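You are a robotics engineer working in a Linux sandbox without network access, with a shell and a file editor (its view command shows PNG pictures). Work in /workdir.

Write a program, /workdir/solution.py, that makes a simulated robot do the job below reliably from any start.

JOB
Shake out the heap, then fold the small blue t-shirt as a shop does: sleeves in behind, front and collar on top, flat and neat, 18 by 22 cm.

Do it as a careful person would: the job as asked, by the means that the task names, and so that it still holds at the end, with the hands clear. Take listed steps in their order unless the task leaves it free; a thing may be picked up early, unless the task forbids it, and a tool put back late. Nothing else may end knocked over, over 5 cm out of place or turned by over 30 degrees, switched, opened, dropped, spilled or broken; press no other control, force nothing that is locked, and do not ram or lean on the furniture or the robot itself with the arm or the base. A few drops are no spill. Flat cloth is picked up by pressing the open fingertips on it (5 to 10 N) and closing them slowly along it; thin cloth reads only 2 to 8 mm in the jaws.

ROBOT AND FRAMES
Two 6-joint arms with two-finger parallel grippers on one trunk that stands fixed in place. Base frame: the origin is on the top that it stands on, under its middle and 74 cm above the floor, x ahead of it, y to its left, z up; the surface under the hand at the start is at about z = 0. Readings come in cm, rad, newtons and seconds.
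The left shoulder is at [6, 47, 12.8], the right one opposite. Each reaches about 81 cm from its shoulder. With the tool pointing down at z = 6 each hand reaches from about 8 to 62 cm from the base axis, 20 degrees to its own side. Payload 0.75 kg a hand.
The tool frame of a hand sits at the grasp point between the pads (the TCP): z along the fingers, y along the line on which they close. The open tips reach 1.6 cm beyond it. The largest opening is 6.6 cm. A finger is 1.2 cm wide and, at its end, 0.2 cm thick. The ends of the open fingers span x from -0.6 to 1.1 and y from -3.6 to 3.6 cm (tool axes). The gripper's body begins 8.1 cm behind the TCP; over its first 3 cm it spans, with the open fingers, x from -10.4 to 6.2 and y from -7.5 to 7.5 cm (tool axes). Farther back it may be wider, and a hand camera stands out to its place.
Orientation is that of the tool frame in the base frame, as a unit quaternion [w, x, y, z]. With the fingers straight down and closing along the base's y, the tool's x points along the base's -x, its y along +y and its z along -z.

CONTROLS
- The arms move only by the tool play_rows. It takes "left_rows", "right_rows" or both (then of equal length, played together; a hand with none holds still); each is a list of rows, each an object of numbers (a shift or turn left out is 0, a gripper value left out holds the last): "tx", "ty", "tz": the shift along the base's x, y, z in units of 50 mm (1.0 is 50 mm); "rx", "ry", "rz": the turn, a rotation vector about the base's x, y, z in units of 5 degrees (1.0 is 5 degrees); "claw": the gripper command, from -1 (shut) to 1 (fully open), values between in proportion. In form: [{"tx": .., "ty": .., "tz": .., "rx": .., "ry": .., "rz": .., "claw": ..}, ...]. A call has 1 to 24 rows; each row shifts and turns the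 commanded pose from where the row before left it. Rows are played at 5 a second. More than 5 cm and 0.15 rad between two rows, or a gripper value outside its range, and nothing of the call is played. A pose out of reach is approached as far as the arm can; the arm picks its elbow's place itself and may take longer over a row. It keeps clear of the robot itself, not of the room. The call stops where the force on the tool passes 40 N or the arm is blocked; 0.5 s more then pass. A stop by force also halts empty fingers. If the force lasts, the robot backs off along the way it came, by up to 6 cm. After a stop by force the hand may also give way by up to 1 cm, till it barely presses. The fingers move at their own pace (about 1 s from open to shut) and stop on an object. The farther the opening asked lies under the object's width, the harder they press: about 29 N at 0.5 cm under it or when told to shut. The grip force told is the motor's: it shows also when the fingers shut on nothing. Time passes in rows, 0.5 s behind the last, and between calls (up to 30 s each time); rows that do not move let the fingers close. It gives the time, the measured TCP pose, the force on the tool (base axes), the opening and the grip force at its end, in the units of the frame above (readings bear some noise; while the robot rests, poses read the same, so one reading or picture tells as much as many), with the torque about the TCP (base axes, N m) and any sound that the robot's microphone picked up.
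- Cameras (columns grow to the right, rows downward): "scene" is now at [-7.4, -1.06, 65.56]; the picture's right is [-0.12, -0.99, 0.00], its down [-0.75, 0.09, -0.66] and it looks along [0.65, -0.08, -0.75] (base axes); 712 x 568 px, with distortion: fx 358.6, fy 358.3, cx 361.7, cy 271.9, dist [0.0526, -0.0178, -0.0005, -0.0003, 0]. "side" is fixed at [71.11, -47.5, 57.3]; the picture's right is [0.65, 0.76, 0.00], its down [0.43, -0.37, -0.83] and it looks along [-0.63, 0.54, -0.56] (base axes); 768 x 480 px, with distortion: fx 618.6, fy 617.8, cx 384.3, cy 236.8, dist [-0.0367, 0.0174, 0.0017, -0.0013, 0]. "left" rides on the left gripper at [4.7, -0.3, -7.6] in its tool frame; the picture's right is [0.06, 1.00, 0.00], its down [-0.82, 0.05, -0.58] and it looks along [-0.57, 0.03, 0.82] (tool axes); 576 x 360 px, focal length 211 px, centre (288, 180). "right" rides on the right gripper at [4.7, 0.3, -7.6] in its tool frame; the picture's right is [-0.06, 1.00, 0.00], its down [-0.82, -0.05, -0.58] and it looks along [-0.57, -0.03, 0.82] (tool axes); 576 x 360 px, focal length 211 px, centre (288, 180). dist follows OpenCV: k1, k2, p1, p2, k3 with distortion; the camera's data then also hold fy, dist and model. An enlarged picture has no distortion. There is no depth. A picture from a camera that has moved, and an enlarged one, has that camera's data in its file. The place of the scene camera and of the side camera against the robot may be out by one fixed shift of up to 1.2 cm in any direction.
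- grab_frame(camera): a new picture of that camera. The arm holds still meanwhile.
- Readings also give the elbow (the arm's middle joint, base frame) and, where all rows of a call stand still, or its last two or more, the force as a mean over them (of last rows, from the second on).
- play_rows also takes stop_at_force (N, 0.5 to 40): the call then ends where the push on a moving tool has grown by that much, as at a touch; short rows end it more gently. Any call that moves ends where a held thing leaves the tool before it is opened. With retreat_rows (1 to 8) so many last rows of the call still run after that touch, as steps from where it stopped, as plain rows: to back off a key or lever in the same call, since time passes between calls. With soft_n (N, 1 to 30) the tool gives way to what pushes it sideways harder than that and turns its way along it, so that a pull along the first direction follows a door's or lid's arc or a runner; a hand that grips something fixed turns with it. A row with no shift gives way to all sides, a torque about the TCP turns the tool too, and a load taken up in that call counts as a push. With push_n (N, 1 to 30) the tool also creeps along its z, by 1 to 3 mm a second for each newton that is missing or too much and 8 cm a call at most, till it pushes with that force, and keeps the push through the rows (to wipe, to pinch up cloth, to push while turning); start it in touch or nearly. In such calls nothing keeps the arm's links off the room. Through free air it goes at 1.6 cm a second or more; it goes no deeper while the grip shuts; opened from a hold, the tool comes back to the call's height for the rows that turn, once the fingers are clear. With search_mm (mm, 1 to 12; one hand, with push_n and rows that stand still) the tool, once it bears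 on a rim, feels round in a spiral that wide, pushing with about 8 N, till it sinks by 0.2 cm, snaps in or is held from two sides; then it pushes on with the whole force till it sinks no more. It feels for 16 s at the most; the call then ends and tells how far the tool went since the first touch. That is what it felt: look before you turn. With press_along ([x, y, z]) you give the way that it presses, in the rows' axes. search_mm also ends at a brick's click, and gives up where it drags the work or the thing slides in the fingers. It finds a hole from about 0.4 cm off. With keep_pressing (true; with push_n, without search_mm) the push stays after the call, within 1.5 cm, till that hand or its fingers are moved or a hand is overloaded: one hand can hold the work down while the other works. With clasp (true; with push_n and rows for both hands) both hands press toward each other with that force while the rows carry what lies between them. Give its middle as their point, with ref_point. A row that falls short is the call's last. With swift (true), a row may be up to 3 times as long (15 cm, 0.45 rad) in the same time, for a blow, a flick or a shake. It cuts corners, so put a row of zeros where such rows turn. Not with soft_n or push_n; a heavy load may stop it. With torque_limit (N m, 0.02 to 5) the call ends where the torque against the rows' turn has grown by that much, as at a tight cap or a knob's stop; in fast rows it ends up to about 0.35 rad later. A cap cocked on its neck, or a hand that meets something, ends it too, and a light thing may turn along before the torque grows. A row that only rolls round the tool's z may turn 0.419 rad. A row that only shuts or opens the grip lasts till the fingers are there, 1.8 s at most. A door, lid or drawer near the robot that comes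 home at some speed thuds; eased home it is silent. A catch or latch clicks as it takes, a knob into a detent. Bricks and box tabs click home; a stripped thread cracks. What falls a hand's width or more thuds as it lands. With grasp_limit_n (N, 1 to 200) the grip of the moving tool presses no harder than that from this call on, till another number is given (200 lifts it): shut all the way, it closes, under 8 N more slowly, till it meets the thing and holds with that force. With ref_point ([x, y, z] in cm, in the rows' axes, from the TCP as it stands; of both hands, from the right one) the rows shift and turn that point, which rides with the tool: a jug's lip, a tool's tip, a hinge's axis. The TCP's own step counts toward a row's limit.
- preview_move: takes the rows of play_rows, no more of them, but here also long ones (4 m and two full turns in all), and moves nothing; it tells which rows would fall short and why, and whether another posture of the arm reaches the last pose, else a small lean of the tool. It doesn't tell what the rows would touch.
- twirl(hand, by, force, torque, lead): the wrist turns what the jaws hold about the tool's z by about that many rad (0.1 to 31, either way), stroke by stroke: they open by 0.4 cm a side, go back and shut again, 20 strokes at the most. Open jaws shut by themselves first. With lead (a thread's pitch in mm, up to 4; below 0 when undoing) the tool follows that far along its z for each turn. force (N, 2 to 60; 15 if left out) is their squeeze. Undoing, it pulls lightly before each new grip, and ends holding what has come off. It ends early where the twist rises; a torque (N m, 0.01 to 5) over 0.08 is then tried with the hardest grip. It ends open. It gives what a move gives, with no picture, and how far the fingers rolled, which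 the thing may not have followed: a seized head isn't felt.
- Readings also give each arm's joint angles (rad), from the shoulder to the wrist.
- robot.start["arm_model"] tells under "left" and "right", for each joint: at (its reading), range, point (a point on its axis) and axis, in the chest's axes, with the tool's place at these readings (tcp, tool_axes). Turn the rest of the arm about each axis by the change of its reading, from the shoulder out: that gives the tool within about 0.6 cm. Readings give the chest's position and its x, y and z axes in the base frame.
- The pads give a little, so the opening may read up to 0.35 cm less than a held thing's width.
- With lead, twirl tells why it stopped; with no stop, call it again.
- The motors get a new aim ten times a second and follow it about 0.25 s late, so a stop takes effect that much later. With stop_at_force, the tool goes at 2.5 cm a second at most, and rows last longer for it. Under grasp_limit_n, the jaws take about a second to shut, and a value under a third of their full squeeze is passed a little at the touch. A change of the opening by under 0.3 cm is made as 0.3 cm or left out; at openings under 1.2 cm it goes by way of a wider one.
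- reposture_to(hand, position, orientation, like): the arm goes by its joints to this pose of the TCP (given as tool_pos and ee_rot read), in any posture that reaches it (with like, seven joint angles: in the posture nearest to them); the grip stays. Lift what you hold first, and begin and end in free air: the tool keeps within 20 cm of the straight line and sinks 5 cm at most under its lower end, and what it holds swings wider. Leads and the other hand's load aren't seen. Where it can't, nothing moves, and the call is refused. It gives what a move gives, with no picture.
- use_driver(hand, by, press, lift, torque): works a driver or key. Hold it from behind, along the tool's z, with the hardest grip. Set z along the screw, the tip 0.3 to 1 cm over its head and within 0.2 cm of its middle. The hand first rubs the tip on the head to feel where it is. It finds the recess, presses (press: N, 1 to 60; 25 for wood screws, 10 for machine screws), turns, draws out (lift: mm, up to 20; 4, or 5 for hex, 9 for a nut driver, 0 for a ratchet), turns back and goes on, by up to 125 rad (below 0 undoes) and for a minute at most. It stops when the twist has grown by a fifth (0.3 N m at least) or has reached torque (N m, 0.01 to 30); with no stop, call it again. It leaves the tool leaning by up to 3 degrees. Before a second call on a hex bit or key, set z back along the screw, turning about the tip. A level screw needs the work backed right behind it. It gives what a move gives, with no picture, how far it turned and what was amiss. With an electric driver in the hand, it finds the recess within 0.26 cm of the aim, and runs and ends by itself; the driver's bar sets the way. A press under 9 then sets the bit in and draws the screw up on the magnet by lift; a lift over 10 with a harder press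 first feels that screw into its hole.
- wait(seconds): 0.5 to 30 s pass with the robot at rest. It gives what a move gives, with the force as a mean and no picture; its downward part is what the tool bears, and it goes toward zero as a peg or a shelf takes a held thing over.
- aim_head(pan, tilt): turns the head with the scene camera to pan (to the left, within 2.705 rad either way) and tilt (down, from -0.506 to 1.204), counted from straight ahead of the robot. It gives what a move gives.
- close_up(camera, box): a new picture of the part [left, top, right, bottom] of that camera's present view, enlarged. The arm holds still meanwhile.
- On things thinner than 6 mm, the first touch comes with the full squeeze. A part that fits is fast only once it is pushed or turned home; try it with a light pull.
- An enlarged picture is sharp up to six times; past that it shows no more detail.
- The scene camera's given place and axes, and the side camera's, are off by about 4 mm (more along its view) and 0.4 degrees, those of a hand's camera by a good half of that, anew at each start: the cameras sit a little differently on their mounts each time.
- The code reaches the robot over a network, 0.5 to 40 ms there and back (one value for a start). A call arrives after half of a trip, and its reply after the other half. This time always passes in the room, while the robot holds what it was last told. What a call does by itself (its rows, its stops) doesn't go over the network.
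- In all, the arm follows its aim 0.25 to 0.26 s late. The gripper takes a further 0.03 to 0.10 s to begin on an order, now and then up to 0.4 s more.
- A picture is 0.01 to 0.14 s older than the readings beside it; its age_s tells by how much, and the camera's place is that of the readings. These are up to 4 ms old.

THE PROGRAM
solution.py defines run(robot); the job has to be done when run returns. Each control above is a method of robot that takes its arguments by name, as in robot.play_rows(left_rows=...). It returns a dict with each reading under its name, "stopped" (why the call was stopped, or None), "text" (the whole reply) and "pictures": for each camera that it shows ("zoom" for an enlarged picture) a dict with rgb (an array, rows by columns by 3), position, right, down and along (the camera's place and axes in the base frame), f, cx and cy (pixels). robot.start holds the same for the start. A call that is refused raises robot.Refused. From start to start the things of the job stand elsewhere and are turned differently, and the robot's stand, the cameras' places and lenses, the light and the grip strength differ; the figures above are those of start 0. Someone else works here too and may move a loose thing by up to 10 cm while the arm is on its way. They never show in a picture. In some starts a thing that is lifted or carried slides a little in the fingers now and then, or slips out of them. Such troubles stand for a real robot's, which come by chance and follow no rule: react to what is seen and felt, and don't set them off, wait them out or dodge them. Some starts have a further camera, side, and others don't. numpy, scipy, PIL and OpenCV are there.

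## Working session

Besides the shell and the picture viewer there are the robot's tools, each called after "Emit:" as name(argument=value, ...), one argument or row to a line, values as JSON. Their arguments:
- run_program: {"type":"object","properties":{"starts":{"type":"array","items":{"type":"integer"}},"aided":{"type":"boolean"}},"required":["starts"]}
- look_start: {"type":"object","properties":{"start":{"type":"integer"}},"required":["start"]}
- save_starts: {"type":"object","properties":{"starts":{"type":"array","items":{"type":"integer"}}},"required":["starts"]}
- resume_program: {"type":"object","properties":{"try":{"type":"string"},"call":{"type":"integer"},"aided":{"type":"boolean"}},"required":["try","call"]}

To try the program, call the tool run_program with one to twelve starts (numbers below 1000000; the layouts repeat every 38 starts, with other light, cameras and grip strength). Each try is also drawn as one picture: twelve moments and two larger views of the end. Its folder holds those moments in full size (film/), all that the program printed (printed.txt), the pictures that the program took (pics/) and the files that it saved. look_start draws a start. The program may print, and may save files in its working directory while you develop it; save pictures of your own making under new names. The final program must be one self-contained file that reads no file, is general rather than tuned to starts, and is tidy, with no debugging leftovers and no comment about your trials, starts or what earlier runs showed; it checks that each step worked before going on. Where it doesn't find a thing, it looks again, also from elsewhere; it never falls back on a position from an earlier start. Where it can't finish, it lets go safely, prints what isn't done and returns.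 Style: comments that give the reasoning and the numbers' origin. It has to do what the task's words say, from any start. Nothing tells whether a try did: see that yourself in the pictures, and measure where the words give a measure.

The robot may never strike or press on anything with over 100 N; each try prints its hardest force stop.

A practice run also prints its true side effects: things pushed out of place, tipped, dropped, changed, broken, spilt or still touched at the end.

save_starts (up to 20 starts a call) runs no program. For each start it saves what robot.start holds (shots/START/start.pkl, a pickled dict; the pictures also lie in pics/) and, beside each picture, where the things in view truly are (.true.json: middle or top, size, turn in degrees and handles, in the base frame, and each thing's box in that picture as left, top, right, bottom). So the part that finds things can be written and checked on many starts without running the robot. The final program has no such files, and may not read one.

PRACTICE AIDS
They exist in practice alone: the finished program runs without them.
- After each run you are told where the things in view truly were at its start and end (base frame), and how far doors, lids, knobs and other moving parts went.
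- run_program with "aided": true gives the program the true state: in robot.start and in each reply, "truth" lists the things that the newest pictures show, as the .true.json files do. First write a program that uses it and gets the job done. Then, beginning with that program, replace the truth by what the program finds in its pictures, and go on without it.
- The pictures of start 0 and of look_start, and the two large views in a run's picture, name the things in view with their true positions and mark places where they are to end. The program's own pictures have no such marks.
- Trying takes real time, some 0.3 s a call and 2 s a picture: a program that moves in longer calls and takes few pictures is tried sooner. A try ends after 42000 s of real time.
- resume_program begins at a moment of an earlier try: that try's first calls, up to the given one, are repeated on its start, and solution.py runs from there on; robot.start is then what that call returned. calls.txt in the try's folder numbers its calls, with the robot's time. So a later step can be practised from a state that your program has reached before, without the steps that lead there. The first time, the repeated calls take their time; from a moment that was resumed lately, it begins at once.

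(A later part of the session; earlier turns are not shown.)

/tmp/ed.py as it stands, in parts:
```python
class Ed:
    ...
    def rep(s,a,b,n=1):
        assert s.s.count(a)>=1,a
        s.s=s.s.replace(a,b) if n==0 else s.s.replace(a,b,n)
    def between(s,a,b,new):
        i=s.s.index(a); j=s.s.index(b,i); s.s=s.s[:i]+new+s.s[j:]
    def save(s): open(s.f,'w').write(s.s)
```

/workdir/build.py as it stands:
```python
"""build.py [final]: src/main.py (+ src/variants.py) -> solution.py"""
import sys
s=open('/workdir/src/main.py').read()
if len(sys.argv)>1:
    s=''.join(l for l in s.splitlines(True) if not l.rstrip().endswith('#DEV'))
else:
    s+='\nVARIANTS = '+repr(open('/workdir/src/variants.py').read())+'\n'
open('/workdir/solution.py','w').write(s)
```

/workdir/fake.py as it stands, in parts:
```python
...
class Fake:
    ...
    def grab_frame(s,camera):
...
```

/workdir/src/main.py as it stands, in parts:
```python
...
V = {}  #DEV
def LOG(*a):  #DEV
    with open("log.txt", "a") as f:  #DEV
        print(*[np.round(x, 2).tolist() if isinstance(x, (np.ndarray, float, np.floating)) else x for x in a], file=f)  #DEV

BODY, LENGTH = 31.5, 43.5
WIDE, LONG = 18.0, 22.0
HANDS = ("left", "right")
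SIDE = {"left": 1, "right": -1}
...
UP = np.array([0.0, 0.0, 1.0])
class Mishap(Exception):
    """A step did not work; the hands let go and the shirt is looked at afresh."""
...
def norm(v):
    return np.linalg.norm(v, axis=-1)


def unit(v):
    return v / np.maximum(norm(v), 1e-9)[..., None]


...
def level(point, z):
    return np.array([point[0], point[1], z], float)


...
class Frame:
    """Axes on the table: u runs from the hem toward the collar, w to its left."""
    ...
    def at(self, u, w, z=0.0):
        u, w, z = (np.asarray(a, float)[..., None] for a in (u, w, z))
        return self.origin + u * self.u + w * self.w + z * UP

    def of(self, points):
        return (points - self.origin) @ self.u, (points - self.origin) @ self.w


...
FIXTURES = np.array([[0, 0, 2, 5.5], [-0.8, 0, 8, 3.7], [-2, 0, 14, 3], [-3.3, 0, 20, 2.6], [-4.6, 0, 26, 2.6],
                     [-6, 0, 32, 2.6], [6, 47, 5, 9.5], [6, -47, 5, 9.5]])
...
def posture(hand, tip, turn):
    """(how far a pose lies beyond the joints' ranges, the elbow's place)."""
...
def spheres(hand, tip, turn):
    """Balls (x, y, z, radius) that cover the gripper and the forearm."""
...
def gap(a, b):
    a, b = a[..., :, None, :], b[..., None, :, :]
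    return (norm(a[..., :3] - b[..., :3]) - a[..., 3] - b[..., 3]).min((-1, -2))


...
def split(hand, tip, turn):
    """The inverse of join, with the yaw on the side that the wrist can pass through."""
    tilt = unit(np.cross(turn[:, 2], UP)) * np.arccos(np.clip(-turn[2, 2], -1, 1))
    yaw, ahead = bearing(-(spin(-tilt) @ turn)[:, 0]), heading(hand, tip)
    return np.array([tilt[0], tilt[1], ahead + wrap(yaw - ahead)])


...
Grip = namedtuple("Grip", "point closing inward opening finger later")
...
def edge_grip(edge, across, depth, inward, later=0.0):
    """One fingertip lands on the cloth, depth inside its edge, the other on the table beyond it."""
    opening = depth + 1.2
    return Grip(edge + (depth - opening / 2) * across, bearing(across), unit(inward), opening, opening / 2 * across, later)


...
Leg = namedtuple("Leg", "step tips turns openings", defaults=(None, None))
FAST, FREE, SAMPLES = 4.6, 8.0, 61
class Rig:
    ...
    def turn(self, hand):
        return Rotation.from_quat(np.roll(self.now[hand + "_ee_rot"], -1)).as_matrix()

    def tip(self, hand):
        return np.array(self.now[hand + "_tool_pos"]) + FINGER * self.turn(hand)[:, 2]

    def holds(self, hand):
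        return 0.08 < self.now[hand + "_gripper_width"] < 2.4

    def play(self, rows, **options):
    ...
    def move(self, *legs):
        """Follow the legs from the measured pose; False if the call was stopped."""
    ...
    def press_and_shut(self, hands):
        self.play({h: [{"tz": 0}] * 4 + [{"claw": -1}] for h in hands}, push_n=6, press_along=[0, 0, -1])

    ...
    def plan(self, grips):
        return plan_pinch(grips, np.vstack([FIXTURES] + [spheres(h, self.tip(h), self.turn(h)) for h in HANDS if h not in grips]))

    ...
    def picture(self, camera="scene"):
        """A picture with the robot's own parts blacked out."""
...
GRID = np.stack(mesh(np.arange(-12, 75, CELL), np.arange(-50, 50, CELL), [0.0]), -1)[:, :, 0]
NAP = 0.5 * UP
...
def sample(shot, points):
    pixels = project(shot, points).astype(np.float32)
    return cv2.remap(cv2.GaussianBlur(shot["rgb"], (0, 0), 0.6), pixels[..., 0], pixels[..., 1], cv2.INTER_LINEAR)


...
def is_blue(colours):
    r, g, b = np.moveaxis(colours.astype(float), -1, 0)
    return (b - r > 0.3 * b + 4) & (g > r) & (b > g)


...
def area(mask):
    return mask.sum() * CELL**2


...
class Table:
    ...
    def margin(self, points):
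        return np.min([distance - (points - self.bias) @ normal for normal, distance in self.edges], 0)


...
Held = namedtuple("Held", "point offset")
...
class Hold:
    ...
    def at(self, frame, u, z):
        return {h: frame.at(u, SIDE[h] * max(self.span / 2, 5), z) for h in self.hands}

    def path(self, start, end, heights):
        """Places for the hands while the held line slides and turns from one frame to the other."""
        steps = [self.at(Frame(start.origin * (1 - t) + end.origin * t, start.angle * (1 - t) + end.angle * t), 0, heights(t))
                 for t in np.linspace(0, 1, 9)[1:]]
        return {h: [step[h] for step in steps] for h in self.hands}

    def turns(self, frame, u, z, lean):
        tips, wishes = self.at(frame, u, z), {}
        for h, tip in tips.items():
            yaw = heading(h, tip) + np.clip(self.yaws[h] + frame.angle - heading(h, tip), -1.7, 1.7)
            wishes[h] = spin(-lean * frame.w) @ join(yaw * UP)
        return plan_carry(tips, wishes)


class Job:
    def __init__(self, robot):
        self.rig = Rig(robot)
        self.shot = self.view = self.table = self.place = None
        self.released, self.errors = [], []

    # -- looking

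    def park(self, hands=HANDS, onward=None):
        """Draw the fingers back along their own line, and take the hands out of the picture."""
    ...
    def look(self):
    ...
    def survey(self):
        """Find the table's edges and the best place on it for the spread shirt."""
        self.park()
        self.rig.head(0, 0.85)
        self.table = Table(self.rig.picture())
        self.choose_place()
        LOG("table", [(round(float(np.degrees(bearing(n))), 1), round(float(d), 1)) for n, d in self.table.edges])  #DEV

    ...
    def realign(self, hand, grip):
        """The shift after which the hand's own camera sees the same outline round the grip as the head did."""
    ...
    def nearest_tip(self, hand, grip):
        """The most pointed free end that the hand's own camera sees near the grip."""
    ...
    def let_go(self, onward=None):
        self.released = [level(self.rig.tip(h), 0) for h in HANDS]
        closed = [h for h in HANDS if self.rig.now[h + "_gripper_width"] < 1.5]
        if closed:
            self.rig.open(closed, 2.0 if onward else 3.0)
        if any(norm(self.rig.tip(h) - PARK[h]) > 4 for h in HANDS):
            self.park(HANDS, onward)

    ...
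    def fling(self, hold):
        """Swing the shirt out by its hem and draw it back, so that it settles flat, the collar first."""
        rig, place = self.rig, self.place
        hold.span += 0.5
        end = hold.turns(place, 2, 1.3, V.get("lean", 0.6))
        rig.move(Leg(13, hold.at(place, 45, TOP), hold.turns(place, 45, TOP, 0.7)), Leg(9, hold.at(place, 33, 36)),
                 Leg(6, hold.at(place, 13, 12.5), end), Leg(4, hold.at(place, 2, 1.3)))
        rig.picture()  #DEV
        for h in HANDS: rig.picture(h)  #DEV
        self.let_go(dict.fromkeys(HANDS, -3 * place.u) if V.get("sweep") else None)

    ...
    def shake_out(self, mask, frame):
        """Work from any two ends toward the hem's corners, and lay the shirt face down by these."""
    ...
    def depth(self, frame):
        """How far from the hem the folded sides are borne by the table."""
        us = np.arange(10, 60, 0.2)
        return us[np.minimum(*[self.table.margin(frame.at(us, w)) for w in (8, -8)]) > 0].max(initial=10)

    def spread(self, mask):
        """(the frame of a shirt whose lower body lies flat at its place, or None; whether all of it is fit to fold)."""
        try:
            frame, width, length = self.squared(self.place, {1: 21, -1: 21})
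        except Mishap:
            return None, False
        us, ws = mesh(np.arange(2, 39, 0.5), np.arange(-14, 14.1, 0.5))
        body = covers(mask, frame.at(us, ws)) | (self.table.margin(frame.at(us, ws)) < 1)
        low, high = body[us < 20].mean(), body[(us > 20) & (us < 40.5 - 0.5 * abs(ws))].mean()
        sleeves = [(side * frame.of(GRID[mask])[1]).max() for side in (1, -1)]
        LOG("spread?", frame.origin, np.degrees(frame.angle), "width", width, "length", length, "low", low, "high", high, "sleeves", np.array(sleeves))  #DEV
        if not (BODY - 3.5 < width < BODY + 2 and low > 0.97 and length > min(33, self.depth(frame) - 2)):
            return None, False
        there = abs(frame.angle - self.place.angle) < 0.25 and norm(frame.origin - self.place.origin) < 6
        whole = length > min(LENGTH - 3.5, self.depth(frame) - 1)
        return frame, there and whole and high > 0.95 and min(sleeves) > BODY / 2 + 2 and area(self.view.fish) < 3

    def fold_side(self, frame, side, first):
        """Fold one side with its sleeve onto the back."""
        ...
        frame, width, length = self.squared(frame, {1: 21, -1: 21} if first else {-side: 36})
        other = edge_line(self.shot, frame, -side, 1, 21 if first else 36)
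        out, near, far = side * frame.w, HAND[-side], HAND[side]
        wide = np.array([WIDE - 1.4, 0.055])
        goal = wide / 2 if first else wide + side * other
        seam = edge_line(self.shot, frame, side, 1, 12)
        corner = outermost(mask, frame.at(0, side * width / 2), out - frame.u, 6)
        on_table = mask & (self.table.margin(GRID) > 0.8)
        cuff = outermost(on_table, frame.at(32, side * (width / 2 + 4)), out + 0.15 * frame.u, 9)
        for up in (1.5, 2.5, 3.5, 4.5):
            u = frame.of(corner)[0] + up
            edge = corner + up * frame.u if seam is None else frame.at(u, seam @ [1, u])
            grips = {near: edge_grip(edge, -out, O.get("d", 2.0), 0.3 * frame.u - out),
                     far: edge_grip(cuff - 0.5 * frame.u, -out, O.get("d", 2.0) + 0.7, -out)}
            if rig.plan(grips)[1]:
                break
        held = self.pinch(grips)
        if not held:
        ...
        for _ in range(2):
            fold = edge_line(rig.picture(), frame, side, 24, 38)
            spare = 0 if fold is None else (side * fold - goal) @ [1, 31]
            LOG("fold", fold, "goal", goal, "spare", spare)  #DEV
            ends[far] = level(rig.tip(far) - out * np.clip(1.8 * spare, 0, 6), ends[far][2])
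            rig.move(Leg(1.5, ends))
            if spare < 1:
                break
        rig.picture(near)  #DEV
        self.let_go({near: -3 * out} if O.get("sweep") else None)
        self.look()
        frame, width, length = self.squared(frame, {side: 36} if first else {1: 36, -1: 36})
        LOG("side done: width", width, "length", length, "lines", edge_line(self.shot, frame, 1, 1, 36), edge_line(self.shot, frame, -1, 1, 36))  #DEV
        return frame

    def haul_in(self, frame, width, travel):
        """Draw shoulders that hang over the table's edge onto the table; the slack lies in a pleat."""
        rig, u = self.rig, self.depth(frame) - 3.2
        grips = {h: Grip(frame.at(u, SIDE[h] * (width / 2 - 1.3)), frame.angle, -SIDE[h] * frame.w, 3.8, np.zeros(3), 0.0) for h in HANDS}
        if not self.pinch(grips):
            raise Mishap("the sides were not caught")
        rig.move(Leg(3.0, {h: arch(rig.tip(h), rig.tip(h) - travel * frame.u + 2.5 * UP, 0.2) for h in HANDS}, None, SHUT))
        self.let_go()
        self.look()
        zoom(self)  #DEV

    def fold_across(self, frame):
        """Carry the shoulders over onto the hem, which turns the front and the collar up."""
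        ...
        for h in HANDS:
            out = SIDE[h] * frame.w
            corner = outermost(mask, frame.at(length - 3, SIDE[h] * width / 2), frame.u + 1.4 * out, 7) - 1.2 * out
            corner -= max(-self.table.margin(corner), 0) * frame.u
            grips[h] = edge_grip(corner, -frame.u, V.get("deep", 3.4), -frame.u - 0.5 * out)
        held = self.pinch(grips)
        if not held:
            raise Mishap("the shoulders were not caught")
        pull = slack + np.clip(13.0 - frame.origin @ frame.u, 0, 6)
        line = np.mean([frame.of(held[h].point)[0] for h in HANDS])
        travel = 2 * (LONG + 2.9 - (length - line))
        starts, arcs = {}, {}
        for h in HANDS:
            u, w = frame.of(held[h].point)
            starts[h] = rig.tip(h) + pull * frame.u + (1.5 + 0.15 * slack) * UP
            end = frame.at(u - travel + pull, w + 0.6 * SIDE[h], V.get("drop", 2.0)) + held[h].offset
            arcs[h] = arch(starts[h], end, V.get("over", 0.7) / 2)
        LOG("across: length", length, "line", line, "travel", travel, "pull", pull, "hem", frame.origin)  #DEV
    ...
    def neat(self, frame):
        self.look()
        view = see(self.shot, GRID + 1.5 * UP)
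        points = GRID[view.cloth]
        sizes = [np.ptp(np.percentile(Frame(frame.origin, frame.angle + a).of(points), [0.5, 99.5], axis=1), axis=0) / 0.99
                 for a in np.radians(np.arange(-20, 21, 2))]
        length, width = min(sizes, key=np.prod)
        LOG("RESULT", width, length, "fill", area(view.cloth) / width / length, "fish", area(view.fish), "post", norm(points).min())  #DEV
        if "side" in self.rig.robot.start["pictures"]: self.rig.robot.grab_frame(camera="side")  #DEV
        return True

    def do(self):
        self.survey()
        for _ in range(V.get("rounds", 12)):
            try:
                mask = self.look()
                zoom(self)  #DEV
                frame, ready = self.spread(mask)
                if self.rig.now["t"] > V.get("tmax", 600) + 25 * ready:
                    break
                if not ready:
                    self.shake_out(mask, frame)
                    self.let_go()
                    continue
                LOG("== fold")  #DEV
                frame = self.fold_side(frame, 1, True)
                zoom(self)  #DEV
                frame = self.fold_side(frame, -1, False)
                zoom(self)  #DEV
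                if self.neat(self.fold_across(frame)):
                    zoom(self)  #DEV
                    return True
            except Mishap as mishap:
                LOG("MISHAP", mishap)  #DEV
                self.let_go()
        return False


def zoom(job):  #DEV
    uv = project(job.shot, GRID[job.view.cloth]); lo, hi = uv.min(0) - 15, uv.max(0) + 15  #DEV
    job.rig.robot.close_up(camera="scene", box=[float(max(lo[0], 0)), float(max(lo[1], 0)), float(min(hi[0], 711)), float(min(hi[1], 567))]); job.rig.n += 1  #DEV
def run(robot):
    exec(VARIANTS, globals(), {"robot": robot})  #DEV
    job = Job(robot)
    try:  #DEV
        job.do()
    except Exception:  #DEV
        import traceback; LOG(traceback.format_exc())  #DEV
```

View /workdir/v/a.png

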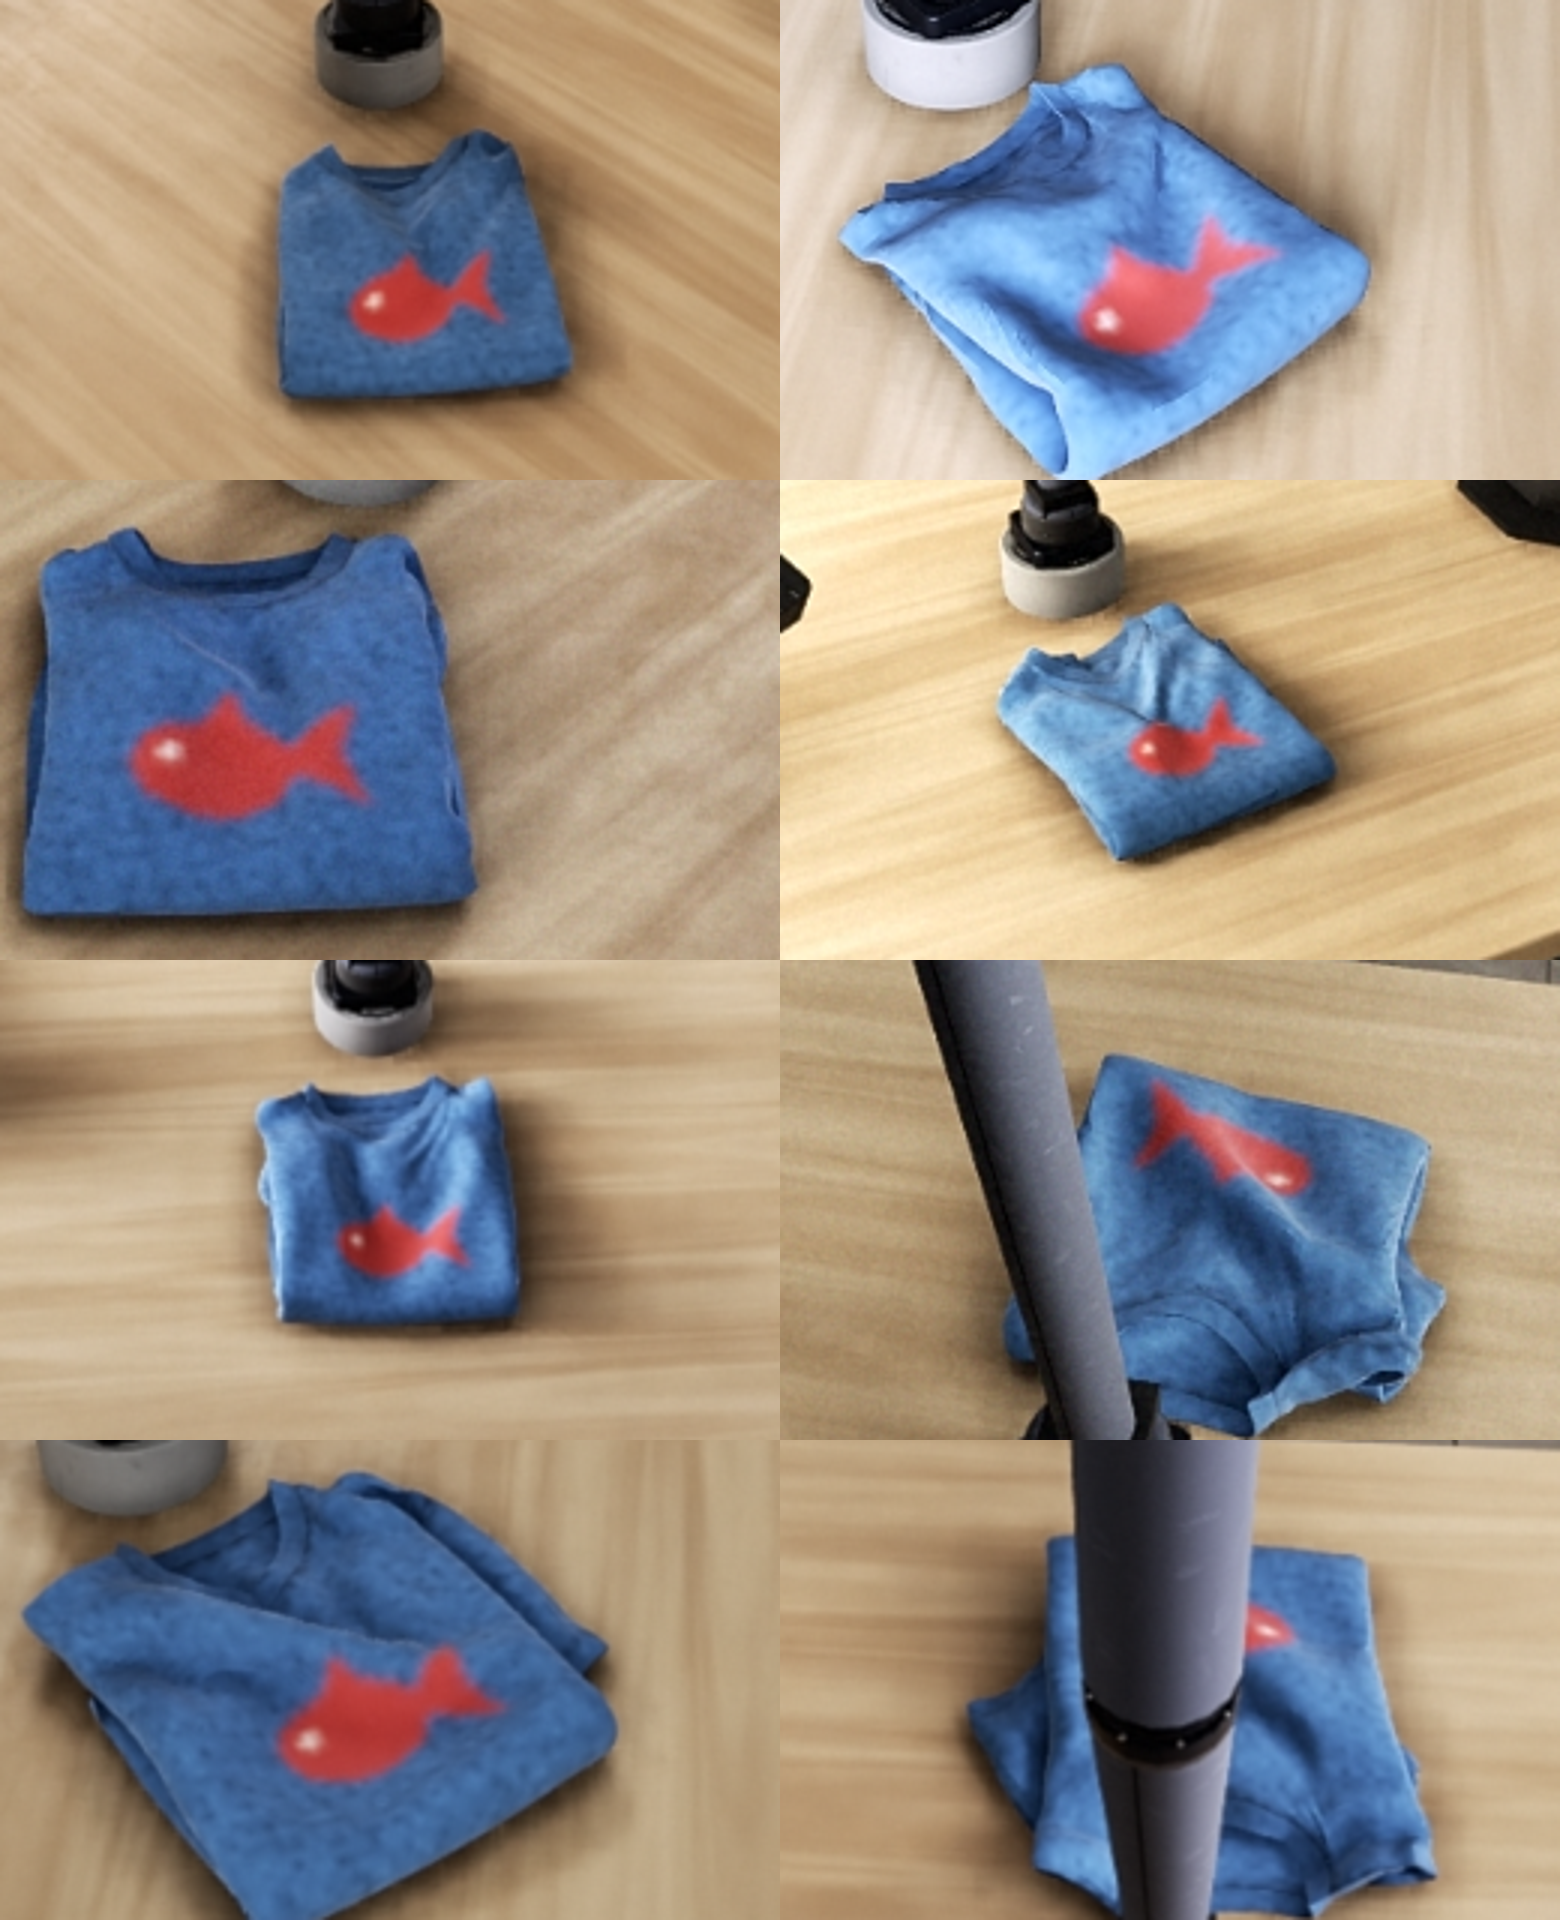

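```bash
cd /workdir && cp src/main.py src/main_011.py && python3 - <<'E'
from ed import Ed
e=Ed()
e.rep('''[-2, 0, 14, 3], [-3.3, 0, 20, 2.6], [-4.6, 0, 26, 2.6],
                     [-6, 0, 32, 2.6],''','''[-2, 0, 14, 3.6], [-3.3, 0, 20, 3.6], [-4.6, 0, 26, 3.6],
                     [-6, 0, 32, 3.6],''')
e.rep('''def plan_pinch(grips, obstacles):''','''def finger_of(grip, turns):
    """From the fingertips' middle to the one that lands on the cloth."""
    closing = turns[..., 1]
    return closing * np.copysign(norm(grip.finger), closing @ grip.finger)[..., None]


def spot_of(grip, turns):
    return (grip.point + grip.finger - finger_of(grip, turns)) * [1, 1, 0]


def plan_pinch(grips, obstacles):''')
e.rep('''        high = posture(hand, level(grip.point, 4), turns)[0] == 0
        options[hand] = level(grip.point, 0), turns[high], costs[high]
''','''        spots = spot_of(grip, turns)
        high = posture(hand, spots + 4 * UP, turns)[0] == 0
        options[hand] = spots[high], turns[high], costs[high]
''')
e.rep('''    def press_and_shut(self, hands):
        self.play({h: [{"tz": 0}] * 4 + [{"claw": -1}] for h in hands}''','''    def press_and_shut(self, hands, rows):
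        self.play({h: [{"tz": 0}] * rows + [{"claw": -1}] for h in hands}''')
e.between('''        fingers = {h: turns[h][:, 1] * np.copysign''','''    def let_go(self''','''        at = lambda hands, z: {h: spot_of(grips[h], turns[h]) + z * UP for h in hands}
        rise = [Leg(2.5, {h: rig.tip(h) + 7 * UP - 2 * rig.turn(h)[:, 2] for h in grips})] * any(rig.tip(h)[2] < 12 for h in grips)
        rig.move(*rise, Leg(FREE, at(grips, hover + 6), turns, {h: g.opening for h, g in grips.items()}), Leg(3.0, at(grips, hover)))
        if any(norm(rig.tip(h) - aim) > 4 for h, aim in at(grips, hover).items()):
            raise Mishap("a hand did not get to the cloth")
        near = np.any([norm(GRID - g.point) < 12 for g in grips.values()], 0)
        if area(near & is_blue(sample(rig.picture(), GRID + NAP)) & ndimage.binary_erosion(self.view.bare, iterations=7)) > 8:
            raise Mishap("the shirt was moved")
        shifts = {h: np.zeros(3) if heap else self.realign(h, g) for h, g in grips.items()}
        grips = {h: self.nearest_tip(h, g) if heap else g._replace(point=g.point + shifts[h]) for h, g in grips.items()}
        empty, first = list(grips), []
        for attempt in range(3):
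            if heap and not attempt or any(gap(spheres(h, aim, turns[h]), FIXTURES) < 0.5 for h, aim in at(empty, 0).items()):
                better = rig.plan({h: grips[h] for h in empty})[1]
                LOG("replan", better is not None)  #DEV
                if better is None:
                    raise Mishap("the cloth is out of reach")
                turns.update(better)
                first = [Leg(FREE, at(empty, hover), turns)]
            rig.move(*first, Leg(2.5, at(empty, 2.6), turns), Leg(1.0, at(empty, 0.7)))
            rig.press_and_shut(empty, 4 + 3 * attempt)
            empty, first = [h for h in empty if not rig.holds(h)], []
            if not empty:
                return {h: Held(rig.tip(h) + finger_of(g, turns[h]) - shifts[h], shifts[h] + rig.tip(h)[2] * UP) for h, g in grips.items()}
            LOG("EMPTY", empty)  #DEV
            for h in empty:
                grip = grips[h]
                grips[h] = grip._replace(point=grip.point + 0.7 * grip.inward, opening=grip.opening + 0.6, finger=grip.finger + 0.3 * unit(grip.finger))
            rig.move(Leg(3.0, {h: rig.tip(h) + 7 * UP for h in empty}, None, {h: grips[h].opening for h in empty}),
                     Leg(3.0, {h: rig.tip(h) + 4 * UP for h in empty}))
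        return None

''')
e.save()
E
grep -n "def let_go" -B6 -A3 src/main.py; cat ed.py
```

```text
671-                grip = grips[h]
672-                grips[h] = grip._replace(point=grip.point + 0.7 * grip.inward, opening=grip.opening + 0.6, finger=grip.finger + 0.3 * unit(grip.finger))
673-            rig.move(Leg(3.0, {h: rig.tip(h) + 7 * UP for h in empty}, None, {h: grips[h].opening for h in empty}),
674-                     Leg(3.0, {h: rig.tip(h) + 4 * UP for h in empty}))
675-        return None
676-
677:    def let_go(self, onward=None):
678-        self.released = [level(self.rig.tip(h), 0) for h in HANDS]
679-        closed = [h for h in HANDS if self.rig.now[h + "_gripper_width"] < 1.5]
680-        if closed:
class Ed:
    def __init__(s,f='/workdir/src/main.py'): s.f=f; s.s=open(f).read()
    def rep(s,a,b,n=1):
        assert s.s.count(a)>=1,a
        s.s=s.s.replace(a,b) if n==0 else s.s.replace(a,b,n)
    def between(s,a,b,new):
        i=s.s.index(a); j=s.s.index(b,i); s.s=s.s[:i]+new+s.s[j:]
    def save(s): open(s.f,'w').write(s.s)
```

```bash
cd /workdir && python3 - <<'E'
from ed import Ed
e=Ed()
e.rep('''        grips = {h: self.nearest_tip(h, g) if heap else g._replace(point=g.point + shifts[h]) for h, g in grips.items()}
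''','''        better = {h: self.nearest_tip(h, g) if heap else g._replace(point=g.point + shifts[h]) for h, g in grips.items()}
        if not heap or rig.plan(better)[1]:
            grips = better
''')
e.rep('''        self.released, self.errors = [], []
''','''        self.released, self.errors = [], []
        self.flings = self.mishaps = self.folds = 0
''')
e.rep('''        hold.span += 0.5
        end = hold.turns''','''        hold.span += 0.5
        self.flings, self.mishaps = self.flings + 1, 0
        end = hold.turns''')
e.rep('''        rig.picture()  #DEV
        for h in HANDS: rig.picture(h)  #DEV
        self.let_go(dict''','''        self.let_go(dict''')
e.rep('''        whole = length > min(LENGTH - 3.5, self.depth(frame) - 1)
        return frame, there and whole and high > 0.95 and min(sleeves) > BODY / 2 + 2 and area(self.view.fish) < 3
''','''        whole = length > min(LENGTH - 3.5, self.depth(frame) - 1) and high > 0.95
        for side, reach in zip((1, -1), sleeves):
            for u, w in ((29, 17.8), (33, 21.5))[:1 + (self.flings < 3)]:
                whole &= reach > w or self.table.margin(frame.at(u, side * (w + 1))) < 1
        return frame, there and whole and area(self.view.fish) < 3 and self.mishaps < 2
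''')
e.rep('''frame.at(32, side * (width / 2 + 4)), out + 0.15 * frame.u, 9)
        for up in (1.5, 2.5, 3.5, 4.5):''','''frame.at(min(32, self.depth(frame)), side * (width / 2 + 4)), out + 0.15 * frame.u, 9)
        for up in (2.0, 3.0, 4.0, 5.0, 6.0):''')
e.rep('''        rig.picture(near)  #DEV
''','')
e.rep('''        rig, u = self.rig, self.depth(frame) - 3.2
''','''        rig, u = self.rig, min(self.depth(frame) - 3.2, max(1.5 * travel + 4, 16))
''')
e.rep('''        pull = slack + np.clip(13.0 - frame.origin @ frame.u, 0, 6)
''','''        ahead = frame.origin @ frame.u
        pull = slack + np.clip(min(14.5 - ahead, self.depth(frame) - 21.5), 0, 6)
''')
e.between('''        LOG("RESULT"''','''def zoom(job)''','''        LOG("RESULT", width, length, "fill", area(view.cloth) / width / length, "fish", area(view.fish), "post", norm(points).min())  #DEV
        if "side" in self.rig.robot.start["pictures"]: self.rig.robot.grab_frame(camera="side")  #DEV
        zoom(self)  #DEV
        if V.get("pat"): self.pat(frame, points)  #DEV
        ease = 1 + 0.3 * self.folds
        self.folds, self.flings = self.folds + 1, 0
        checks = {f"it measures {width:.1f} by {length:.1f} cm": max(abs(width - WIDE), abs(length - LONG)) < 1.5 * ease,
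                  "its outline is not square": area(view.cloth) / width / length > 1 - 0.08 * ease,
                  "its front is not on top": area(view.fish) > 15,
                  "it touches the post": norm(points).min() > 5.5}
        return [flaw for flaw, passed in checks.items() if not passed]

    def pat(self, frame, points):  #DEV
        rig = self.rig  #DEV
        us, ws = frame.of(points); far, mid = np.percentile(us, 99), np.median(ws)  #DEV
        for back, aside in ((2.5, 5.5), (11, 6)):  #DEV
            grips = {h: Grip(frame.at(far - back, mid + SIDE[h] * aside), frame.angle, frame.u, 3.0, np.zeros(3), 0.0) for h in HANDS}  #DEV
            turns = rig.plan(grips)[1]  #DEV
            if turns is None: LOG("no pat"); continue  #DEV
            at = lambda z: {h: level(g.point, z) for h, g in grips.items()}  #DEV
            rig.move(Leg(FREE, at(8), turns, dict.fromkeys(HANDS, 3.0)), Leg(2.5, at(1.8)))  #DEV
            rig.play({h: [{"tz": 0}] * 6 for h in HANDS}, push_n=8, press_along=[0, 0, -1])  #DEV
            rig.move(Leg(3, {h: rig.tip(h) + 8 * UP for h in HANDS}))  #DEV
            rig.picture(); LOG("PATTED")  #DEV
        self.park(); self.look(); LOG("PATTED")  #DEV
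        if "side" in self.rig.robot.start["pictures"]: self.rig.robot.grab_frame(camera="side")  #DEV

    def do(self):
        """Work till the shirt is folded or the time is up; what is still amiss."""
        self.survey()
        flaws = ["it is not shaken out"]
        for _ in range(V.get("rounds", 40)):
            try:
                mask = self.look()
                zoom(self)  #DEV
                frame, ready = self.spread(mask)
                if self.rig.now["t"] > V.get("tmax", 600) + 40 * ready:
                    break
                flaws = ["it is not folded"]
                if not ready:
                    self.shake_out(mask, frame)
                    self.let_go()
                    continue
                LOG("== fold")  #DEV
                frame = self.fold_side(frame, 1, True)
                zoom(self)  #DEV
                frame = self.fold_side(frame, -1, False)
                zoom(self)  #DEV
                flaws = self.neat(self.fold_across(frame))
                LOG("FLAWS", flaws)  #DEV
                if not flaws or self.rig.now["t"] > V.get("redo", 450):
                    break
            except Mishap as mishap:
                LOG("MISHAP", mishap)  #DEV
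                self.mishaps += 1
                self.let_go()
        return flaws


''')
e.save()
E
cat > src/variants.py <<'E'
rng = np.random.default_rng(int(np.asarray(robot.start["pictures"]["scene"]["rgb"], np.int64).sum()) % 100000)
pick = lambda *a, rng=rng: a[int(rng.integers(len(a)))]
V.update(lean=0.65, hem=2.0, sweep=pick(0, 1), sides=[dict(d=2.0, lean=0.6, sweep=1)] * 2,
         deep=3.0, over=pick(0.4, 0.55), endlean=0.7, pat=pick(0, 1), tmax=190, redo=140, rounds=14)
LOG("V", V)
E
python3 build.py && cat > t_reach.py <<'E'
import sys,numpy as np
sys.path.insert(0,'src'); import main as M
for x in (10,11.5,13):
  for y in (-13,-16,-19,-21,-23):
    r=[]
    for up in (2,3,4,5,6):
        fr=M.Frame((x,0),0); out=-fr.w
        g={'left':M.edge_grip(np.array([x+up,y,0.]),-out,2.0,0.3*fr.u-out),'right':M.edge_grip(np.array([x+33,y-8,0.]),-out,2.7,-out)}
        c,t=M.plan_pinch(g,M.FIXTURES)
        if t: r=(up,round(c,2),np.degrees(M.split('left',g['left'].point,t['left'])).round().tolist()); break
    print(x,y,r)
E
python3 t_reach.py
```

```text
10 -13 (2, np.float64(0.31), [-4.0, -7.0, -30.0])
10 -16 (2, np.float64(0.56), [-11.0, -11.0, -45.0])
10 -19 (2, np.float64(0.96), [-21.0, -12.0, -60.0])
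10 -21 (2, np.float64(1.05), [-24.0, -14.0, -60.0])
10 -23 (2, np.float64(1.44), [-35.0, 20.0, -120.0])
11.5 -13 (2, np.float64(0.3), [-4.0, -7.0, -30.0])
11.5 -16 (2, np.float64(0.53), [-12.0, -21.0, -30.0])
11.5 -19 (2, np.float64(0.79), [-20.0, -20.0, -45.0])
11.5 -21 (2, np.float64(1.05), [-24.0, -14.0, -60.0])
11.5 -23 (2, np.float64(1.28), [-31.0, -18.0, -60.0])
13 -13 (2, np.float64(0.31), [-4.0, -15.0, -15.0])
13 -16 (2, np.float64(0.53), [-12.0, -21.0, -30.0])
13 -19 (2, np.float64(0.79), [-20.0, -20.0, -45.0])
13 -21 (2, np.float64(1.05), [-24.0, -14.0, -60.0])
13 -23 (2, np.float64(1.28), [-31.0, -18.0, -60.0])
```

```bash
cd /workdir && P=runs/010_start119/pics; timeout 500 python3 fake.py $P/004_scene.png $P/087_scene.png $P/106_scene.png $P/121_scene.png $P/138_scene.png $P/153_scene.png -- $P/101_scene.png 2>&1 | tail -3; grep '!!\|Trace\|RESULT\|FLAWS\|MISHAP\|Error\|PATT' /tmp/log.txt | cut -c1-160 | head -20; head -1 /tmp/log.txt
```

```text
RESULT 20.65 20.48 fill 0.93 fish 33.52 post 7.6
PATTED
PATTED
PATTED
FLAWS ['it measures 20.6 by 20.5 cm']
V {'lean': 0.65, 'hem': 2.0, 'sweep': 0, 'sides': [{'d': 2.0, 'lean': 0.6, 'sweep': 1}, {'d': 2.0, 'lean': 0.6, 'sweep': 1}], 'deep': 3.0, 'over': 0.55, 'endlean': 0.7, 'pat': 1, 'tmax': 190, 'redo': 140, 'rounds': 14}
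```

Emit:
run_program(
  starts=[212,250,192,227,224,207,219,199,217,198,193,203],
  aided=true,
)

```text
start 212: the program ran to its end; ended at 208 s after 153 calls; force stops 2, the hardest at 50 N; side effects: none; picture: runs/012_start212/film.png
truly, at the start (base frame, cm): small blue t-shirt middle [14.7, -20.7, 2.8], its own corners (two of the hem, then the upper outer ends) [[21.2, -20.0, 0.2], [15.3, -13.0, 0.2], [11.5, -11.6, 0.1], [21.8, -26.7, 0.1]], the middle of its top edge [4.6, -22.5, 0.2], 20% lying open
truly, at the end (base frame, cm): small blue t-shirt middle [8.2, 19.5, 1.8], its own corners (two of the hem, then the upper outer ends) [[-1.6, 29.9, 0.2], [-4.0, 21.6, 0.2], [11.3, 12.0, 3.3], [24.4, 8.9, 1.2]], the middle of its top edge [5.9, 5.4, 2.1], 34% lying open; paisley cloth middle [1.9, 38.0, -15.9], its own corners [[22.4, 22.2, -15.9], [22.6, 52.3, -15.9], [-17.6, 53.2, -15.9], [-17.9, 23.0, -15.9]], 100% lying open
truly, parts that move: green gift box left inner wall turns from 90 (shut) to 0 (open) degrees: 0 at the start, 0 to 0 on the way, 0 at the end; green gift box left outer wall turns from 90 (shut) to 0 (open) degrees: -0 at the start, -0 to -0 on the way, -0 at the end; green gift box left front ear turns from 90 (shut) to 0 (open) degrees: -0 at the start, -0 to -0 on the way, -0 at the end; green gift box front wall turns from 90 (shut) to 0 (open) degrees: 0 at the start, 0 to 0 on the way, 0 at the end; green gift box right front ear turns from 90 (shut) to 0 (open) degrees: -0 at the start, -0 to -0 on the way, -0 at the end; green gift box right outer wall turns from 90 (shut) to 0 (open) degrees: -0 at the start, -0 to -0 on the way, -0 at the end; green gift box right inner wall turns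 from 90 (shut) to 0 (open) degrees: 0 at the start, 0 to 0 on the way, 0 at the end

start 250: the program ran to its end; ended at 262 s after 240 calls; force stops 0; side effects: child tee on the floor; picture: runs/012_start250/film.png
truly, at the start (base frame, cm): small blue t-shirt middle [14.7, -20.7, 2.8], its own corners (two of the hem, then the upper outer ends) [[21.2, -20.0, 0.2], [15.3, -13.0, 0.2], [11.5, -11.6, 0.1], [21.8, -26.7, 0.1]], the middle of its top edge [4.6, -22.5, 0.2], 20% lying open
truly, at the end (base frame, cm): small blue t-shirt middle [39.5, -19.0, -72.8], its own corners (two of the hem, then the upper outer ends) [[45.0, -38.7, -73.4], [45.5, -21.7, -71.2], [44.2, 4.0, -73.6], [36.2, -34.9, -73.9]], the middle of its top edge [32.9, -12.2, -73.8], 40% lying open
truly, parts that move: green gift box left inner wall turns from 90 (shut) to 0 (open) degrees: 0 at the start, 0 to 0 on the way, 0 at the end; green gift box left outer wall turns from 90 (shut) to 0 (open) degrees: -0 at the start, -0 to -0 on the way, -0 at the end; green gift box left front ear turns from 90 (shut) to 0 (open) degrees: -0 at the start, -0 to -0 on the way, -0 at the end; green gift box front wall turns from 90 (shut) to 0 (open) degrees: 0 at the start, 0 to 0 on the way, 0 at the end; green gift box right front ear turns from 90 (shut) to 0 (open) degrees: -0 at the start, -0 to -0 on the way, -0 at the end; green gift box right outer wall turns from 90 (shut) to 0 (open) degrees: -0 at the start, -0 to -0 on the way, -0 at the end; green gift box right inner wall turns from 90 (shut) to 0 (open) degrees: 0 at the start, 0 to 0 on the way, 0 at the end

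start 192: the program ran to its end; ended at 160 s after 124 calls; force stops 0; side effects: none; picture: runs/012_start192/film.png
truly, at the start (base frame, cm): small blue t-shirt middle [18.6, -25.0, 2.8], its own corners (two of the hem, then the upper outer ends) [[24.2, -28.5, 0.2], [23.9, -19.3, 0.2], [21.8, -15.8, 0.1], [20.5, -34.1, 0.1]], the middle of its top edge [9.6, -20.2, 0.2], 20% lying open
truly, at the end (base frame, cm): small blue t-shirt middle [22.4, -2.8, 1.3], its own corners (two of the hem, then the upper outer ends) [[16.9, -1.9, 0.9], [13.8, 0.4, 0.9], [30.5, -0.1, 0.9], [10.8, -12.6, 0.8]], the middle of its top edge [16.3, 5.9, 2.5], 33% lying open

start 227: the program ran to its end; ended at 213 s after 166 calls; force stops 0; side effects: child tee is still touched; picture: runs/012_start227/film.png
truly, at the start (base frame, cm): small blue t-shirt middle [12.7, -24.1, 2.8], its own corners (two of the hem, then the upper outer ends) [[18.4, -27.2, 0.2], [17.5, -18.1, 0.2], [15.2, -14.8, 0.1], [15.2, -33.1, 0.1]], the middle of its top edge [3.4, -20.0, 0.2], 20% lying open
truly, at the end (base frame, cm): small blue t-shirt middle [12.6, 8.9, 2.2], its own corners (two of the hem, then the upper outer ends) [[16.1, 11.4, 1.5], [15.0, -9.9, 0.2], [22.9, -7.3, 0.4], [13.8, 22.3, 0.1]], the middle of its top edge [15.1, 12.9, 0.2], 34% lying open

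start 224: the program ran to its end; ended at 189 s after 140 calls; force stops 0; side effects: none; picture: runs/012_start224/film.png
truly, at the start (base frame, cm): small blue t-shirt middle [24.5, -19.6, 2.8], its own corners (two of the hem, then the upper outer ends) [[30.1, -23.1, 0.2], [29.8, -13.9, 0.2], [27.7, -10.4, 0.1], [26.4, -28.7, 0.1]], the middle of its top edge [15.6, -14.8, 0.2], 20% lying open
truly, at the end (base frame, cm): small blue t-shirt middle [21.1, 1.1, 1.5], its own corners (two of the hem, then the upper outer ends) [[12.3, 0.4, 1.3], [14.0, 1.8, 1.8], [23.5, 7.6, 0.9], [22.0, -3.2, 1.6]], the middle of its top edge [11.5, 2.6, 0.4], 26% lying open
truly, parts that move: green gift box left front ear turns from 90 (shut) to 0 (open) degrees: -0 at the start, -0 to -0 on the way, -0 at the end; green gift box front wall turns from 90 (shut) to 0 (open) degrees: 0 at the start, 0 to 0 on the way, 0 at the end; green gift box right front ear turns from 90 (shut) to 0 (open) degrees: -0 at the start, -0 to -0 on the way, -0 at the end

start 207: the program ran to its end; ended at 218 s after 158 calls; force stops 0; side effects: none; picture: runs/012_start207/film.png
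truly, at the start (base frame, cm): small blue t-shirt middle [29.2, -12.3, 2.8], its own corners (two of the hem, then the upper outer ends) [[34.3, -16.5, 0.2], [35.2, -7.3, 0.2], [33.5, -3.6, 0.1], [29.9, -21.6, 0.1]], the middle of its top edge [20.9, -6.4, 0.2], 20% lying open
truly, at the end (base frame, cm): small blue t-shirt middle [19.3, -2.2, 0.7], its own corners (two of the hem, then the upper outer ends) [[26.4, 4.3, 0.2], [8.6, 18.2, 2.4], [41.4, 6.7, 0.8], [12.4, -23.5, 0.3]], the middle of its top edge [29.3, -16.4, 0.2], 65% lying open
truly, parts that move: green gift box left front ear turns from 90 (shut) to 0 (open) degrees: -0 at the start, -0 to -0 on the way, -0 at the end; green gift box front wall turns from 90 (shut) to 0 (open) degrees: 0 at the start, 0 to 0 on the way, 0 at the end; green gift box right front ear turns from 90 (shut) to 0 (open) degrees: -0 at the start, -0 to -0 on the way, -0 at the end

start 219: the program ran to its end; ended at 182 s after 136 calls; force stops 0; side effects: none; picture: runs/012_start219/film.png
truly, at the start (base frame, cm): small blue t-shirt middle [23.9, -18.7, 2.8], its own corners (two of the hem, then the upper outer ends) [[30.0, -21.3, 0.2], [28.2, -12.2, 0.2], [25.5, -9.2, 0.1], [27.3, -27.4, 0.1]], the middle of its top edge [14.3, -15.5, 0.2], 20% lying open
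truly, at the end (base frame, cm): small blue t-shirt middle [22.8, -1.4, 1.5], its own corners (two of the hem, then the upper outer ends) [[12.5, -7.0, 1.3], [16.3, 0.5, 0.9], [19.5, -1.2, 0.5], [23.9, -5.6, 0.7]], the middle of its top edge [12.0, -0.5, 0.2], 28% lying open

start 199: the program ran to its end; ended at 217 s after 134 calls; force stops 0; side effects: none; picture: runs/012_start199/film.png
truly, at the start (base frame, cm): small blue t-shirt middle [20.5, -20.3, 2.8], its own corners (two of the hem, then the upper outer ends) [[24.6, -25.4, 0.2], [27.3, -16.6, 0.2], [26.5, -12.7, 0.1], [19.3, -29.5, 0.1]], the middle of its top edge [13.6, -12.8, 0.2], 21% lying open
truly, at the end (base frame, cm): small blue t-shirt middle [27.6, 9.2, 1.3], its own corners (two of the hem, then the upper outer ends) [[15.4, -8.6, 0.6], [40.9, -6.1, 1.0], [41.4, 12.5, 1.6], [12.9, 15.8, 0.1]], the middle of its top edge [28.5, 10.4, 0.2], 52% lying open

start 217: the program ran to its end; ended at 203 s after 132 calls; force stops 0; side effects: none; picture: runs/012_start217/film.png
truly, at the start (base frame, cm): small blue t-shirt middle [18.4, -12.8, 2.8], its own corners (two of the hem, then the upper outer ends) [[19.9, -19.2, 0.2], [26.1, -12.4, 0.2], [27.0, -8.4, 0.1], [13.3, -20.7, 0.1]], the middle of its top edge [15.3, -3.1, 0.2], 21% lying open
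truly, at the end (base frame, cm): small blue t-shirt middle [24.3, 9.7, 1.1], its own corners (two of the hem, then the upper outer ends) [[9.4, -7.5, 1.1], [40.9, -8.1, 0.9], [40.8, 17.3, 0.1], [7.8, 19.3, 0.3]], the middle of its top edge [26.4, 11.6, 0.2], 62% lying open

start 198: the program ran to its end; ended at 203 s after 148 calls; force stops 2, the hardest at 52 N; side effects: none; picture: runs/012_start198/film.png
truly, at the start (base frame, cm): small blue t-shirt middle [21.2, 16.2, 2.8], its own corners (two of the hem, then the upper outer ends) [[14.9, 17.9, 0.2], [17.9, 9.2, 0.2], [20.9, 6.5, 0.1], [16.7, 24.4, 0.1]], the middle of its top edge [31.2, 14.3, 0.2], 21% lying open
truly, at the end (base frame, cm): small blue t-shirt middle [33.9, 2.0, 0.4], its own corners (two of the hem, then the upper outer ends) [[13.1, -15.2, 0.7], [11.0, 14.9, 0.2], [44.1, 14.5, 0.2], [49.3, -12.0, 1.5]], the middle of its top edge [53.7, 3.9, 0.2], 90% lying open

start 193: the program ran to its end; ended at 231 s after 169 calls; force stops 2, the hardest at 44 N; side effects: none; picture: runs/012_start193/film.png
truly, at the start (base frame, cm): small blue t-shirt middle [33.4, 1.9, 2.8], its own corners (two of the hem, then the upper outer ends) [[38.6, 5.8, 0.2], [29.9, 8.8, 0.2], [25.9, 8.0, 0.1], [42.6, 0.4, 0.1]], the middle of its top edge [25.7, -4.9, 0.2], 21% lying open
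truly, at the end (base frame, cm): small blue t-shirt middle [22.8, -4.1, 1.5], its own corners (two of the hem, then the upper outer ends) [[17.1, -6.3, 0.6], [15.6, -3.1, 1.2], [20.2, -3.2, 1.4], [20.3, -2.5, 0.6]], the middle of its top edge [12.9, -2.9, 0.7], 26% lying open

start 203: the program ran to its end; ended at 220 s after 169 calls; force stops 0; side effects: none; picture: runs/012_start203/film.png
truly, at the start (base frame, cm): small blue t-shirt middle [33.9, 2.8, 2.8], its own corners (two of the hem, then the upper outer ends) [[39.2, 6.7, 0.2], [30.5, 9.8, 0.2], [26.5, 9.0, 0.1], [43.1, 1.2, 0.1]], the middle of its top edge [26.2, -3.9, 0.2], 21% lying open
truly, at the end (base frame, cm): small blue t-shirt middle [20.8, -4.1, 1.5], its own corners (two of the hem, then the upper outer ends) [[14.8, -15.3, 0.2], [13.4, -7.9, 0.6], [22.0, 0.9, 1.8], [23.9, -9.4, 2.1]], the middle of its top edge [10.2, -3.8, 1.1], 26% lying open
truly, parts that move: green gift box left front ear turns from 90 (shut) to 0 (open) degrees: -0 at the start, -0 to -0 on the way, -0 at the end; green gift box front wall turns from 90 (shut) to 0 (open) degrees: 0 at the start, 0 to 0 on the way, 0 at the end; green gift box right front ear turns from 90 (shut) to 0 (open) degrees: -0 at the start, -0 to -0 on the way, -0 at the end
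```

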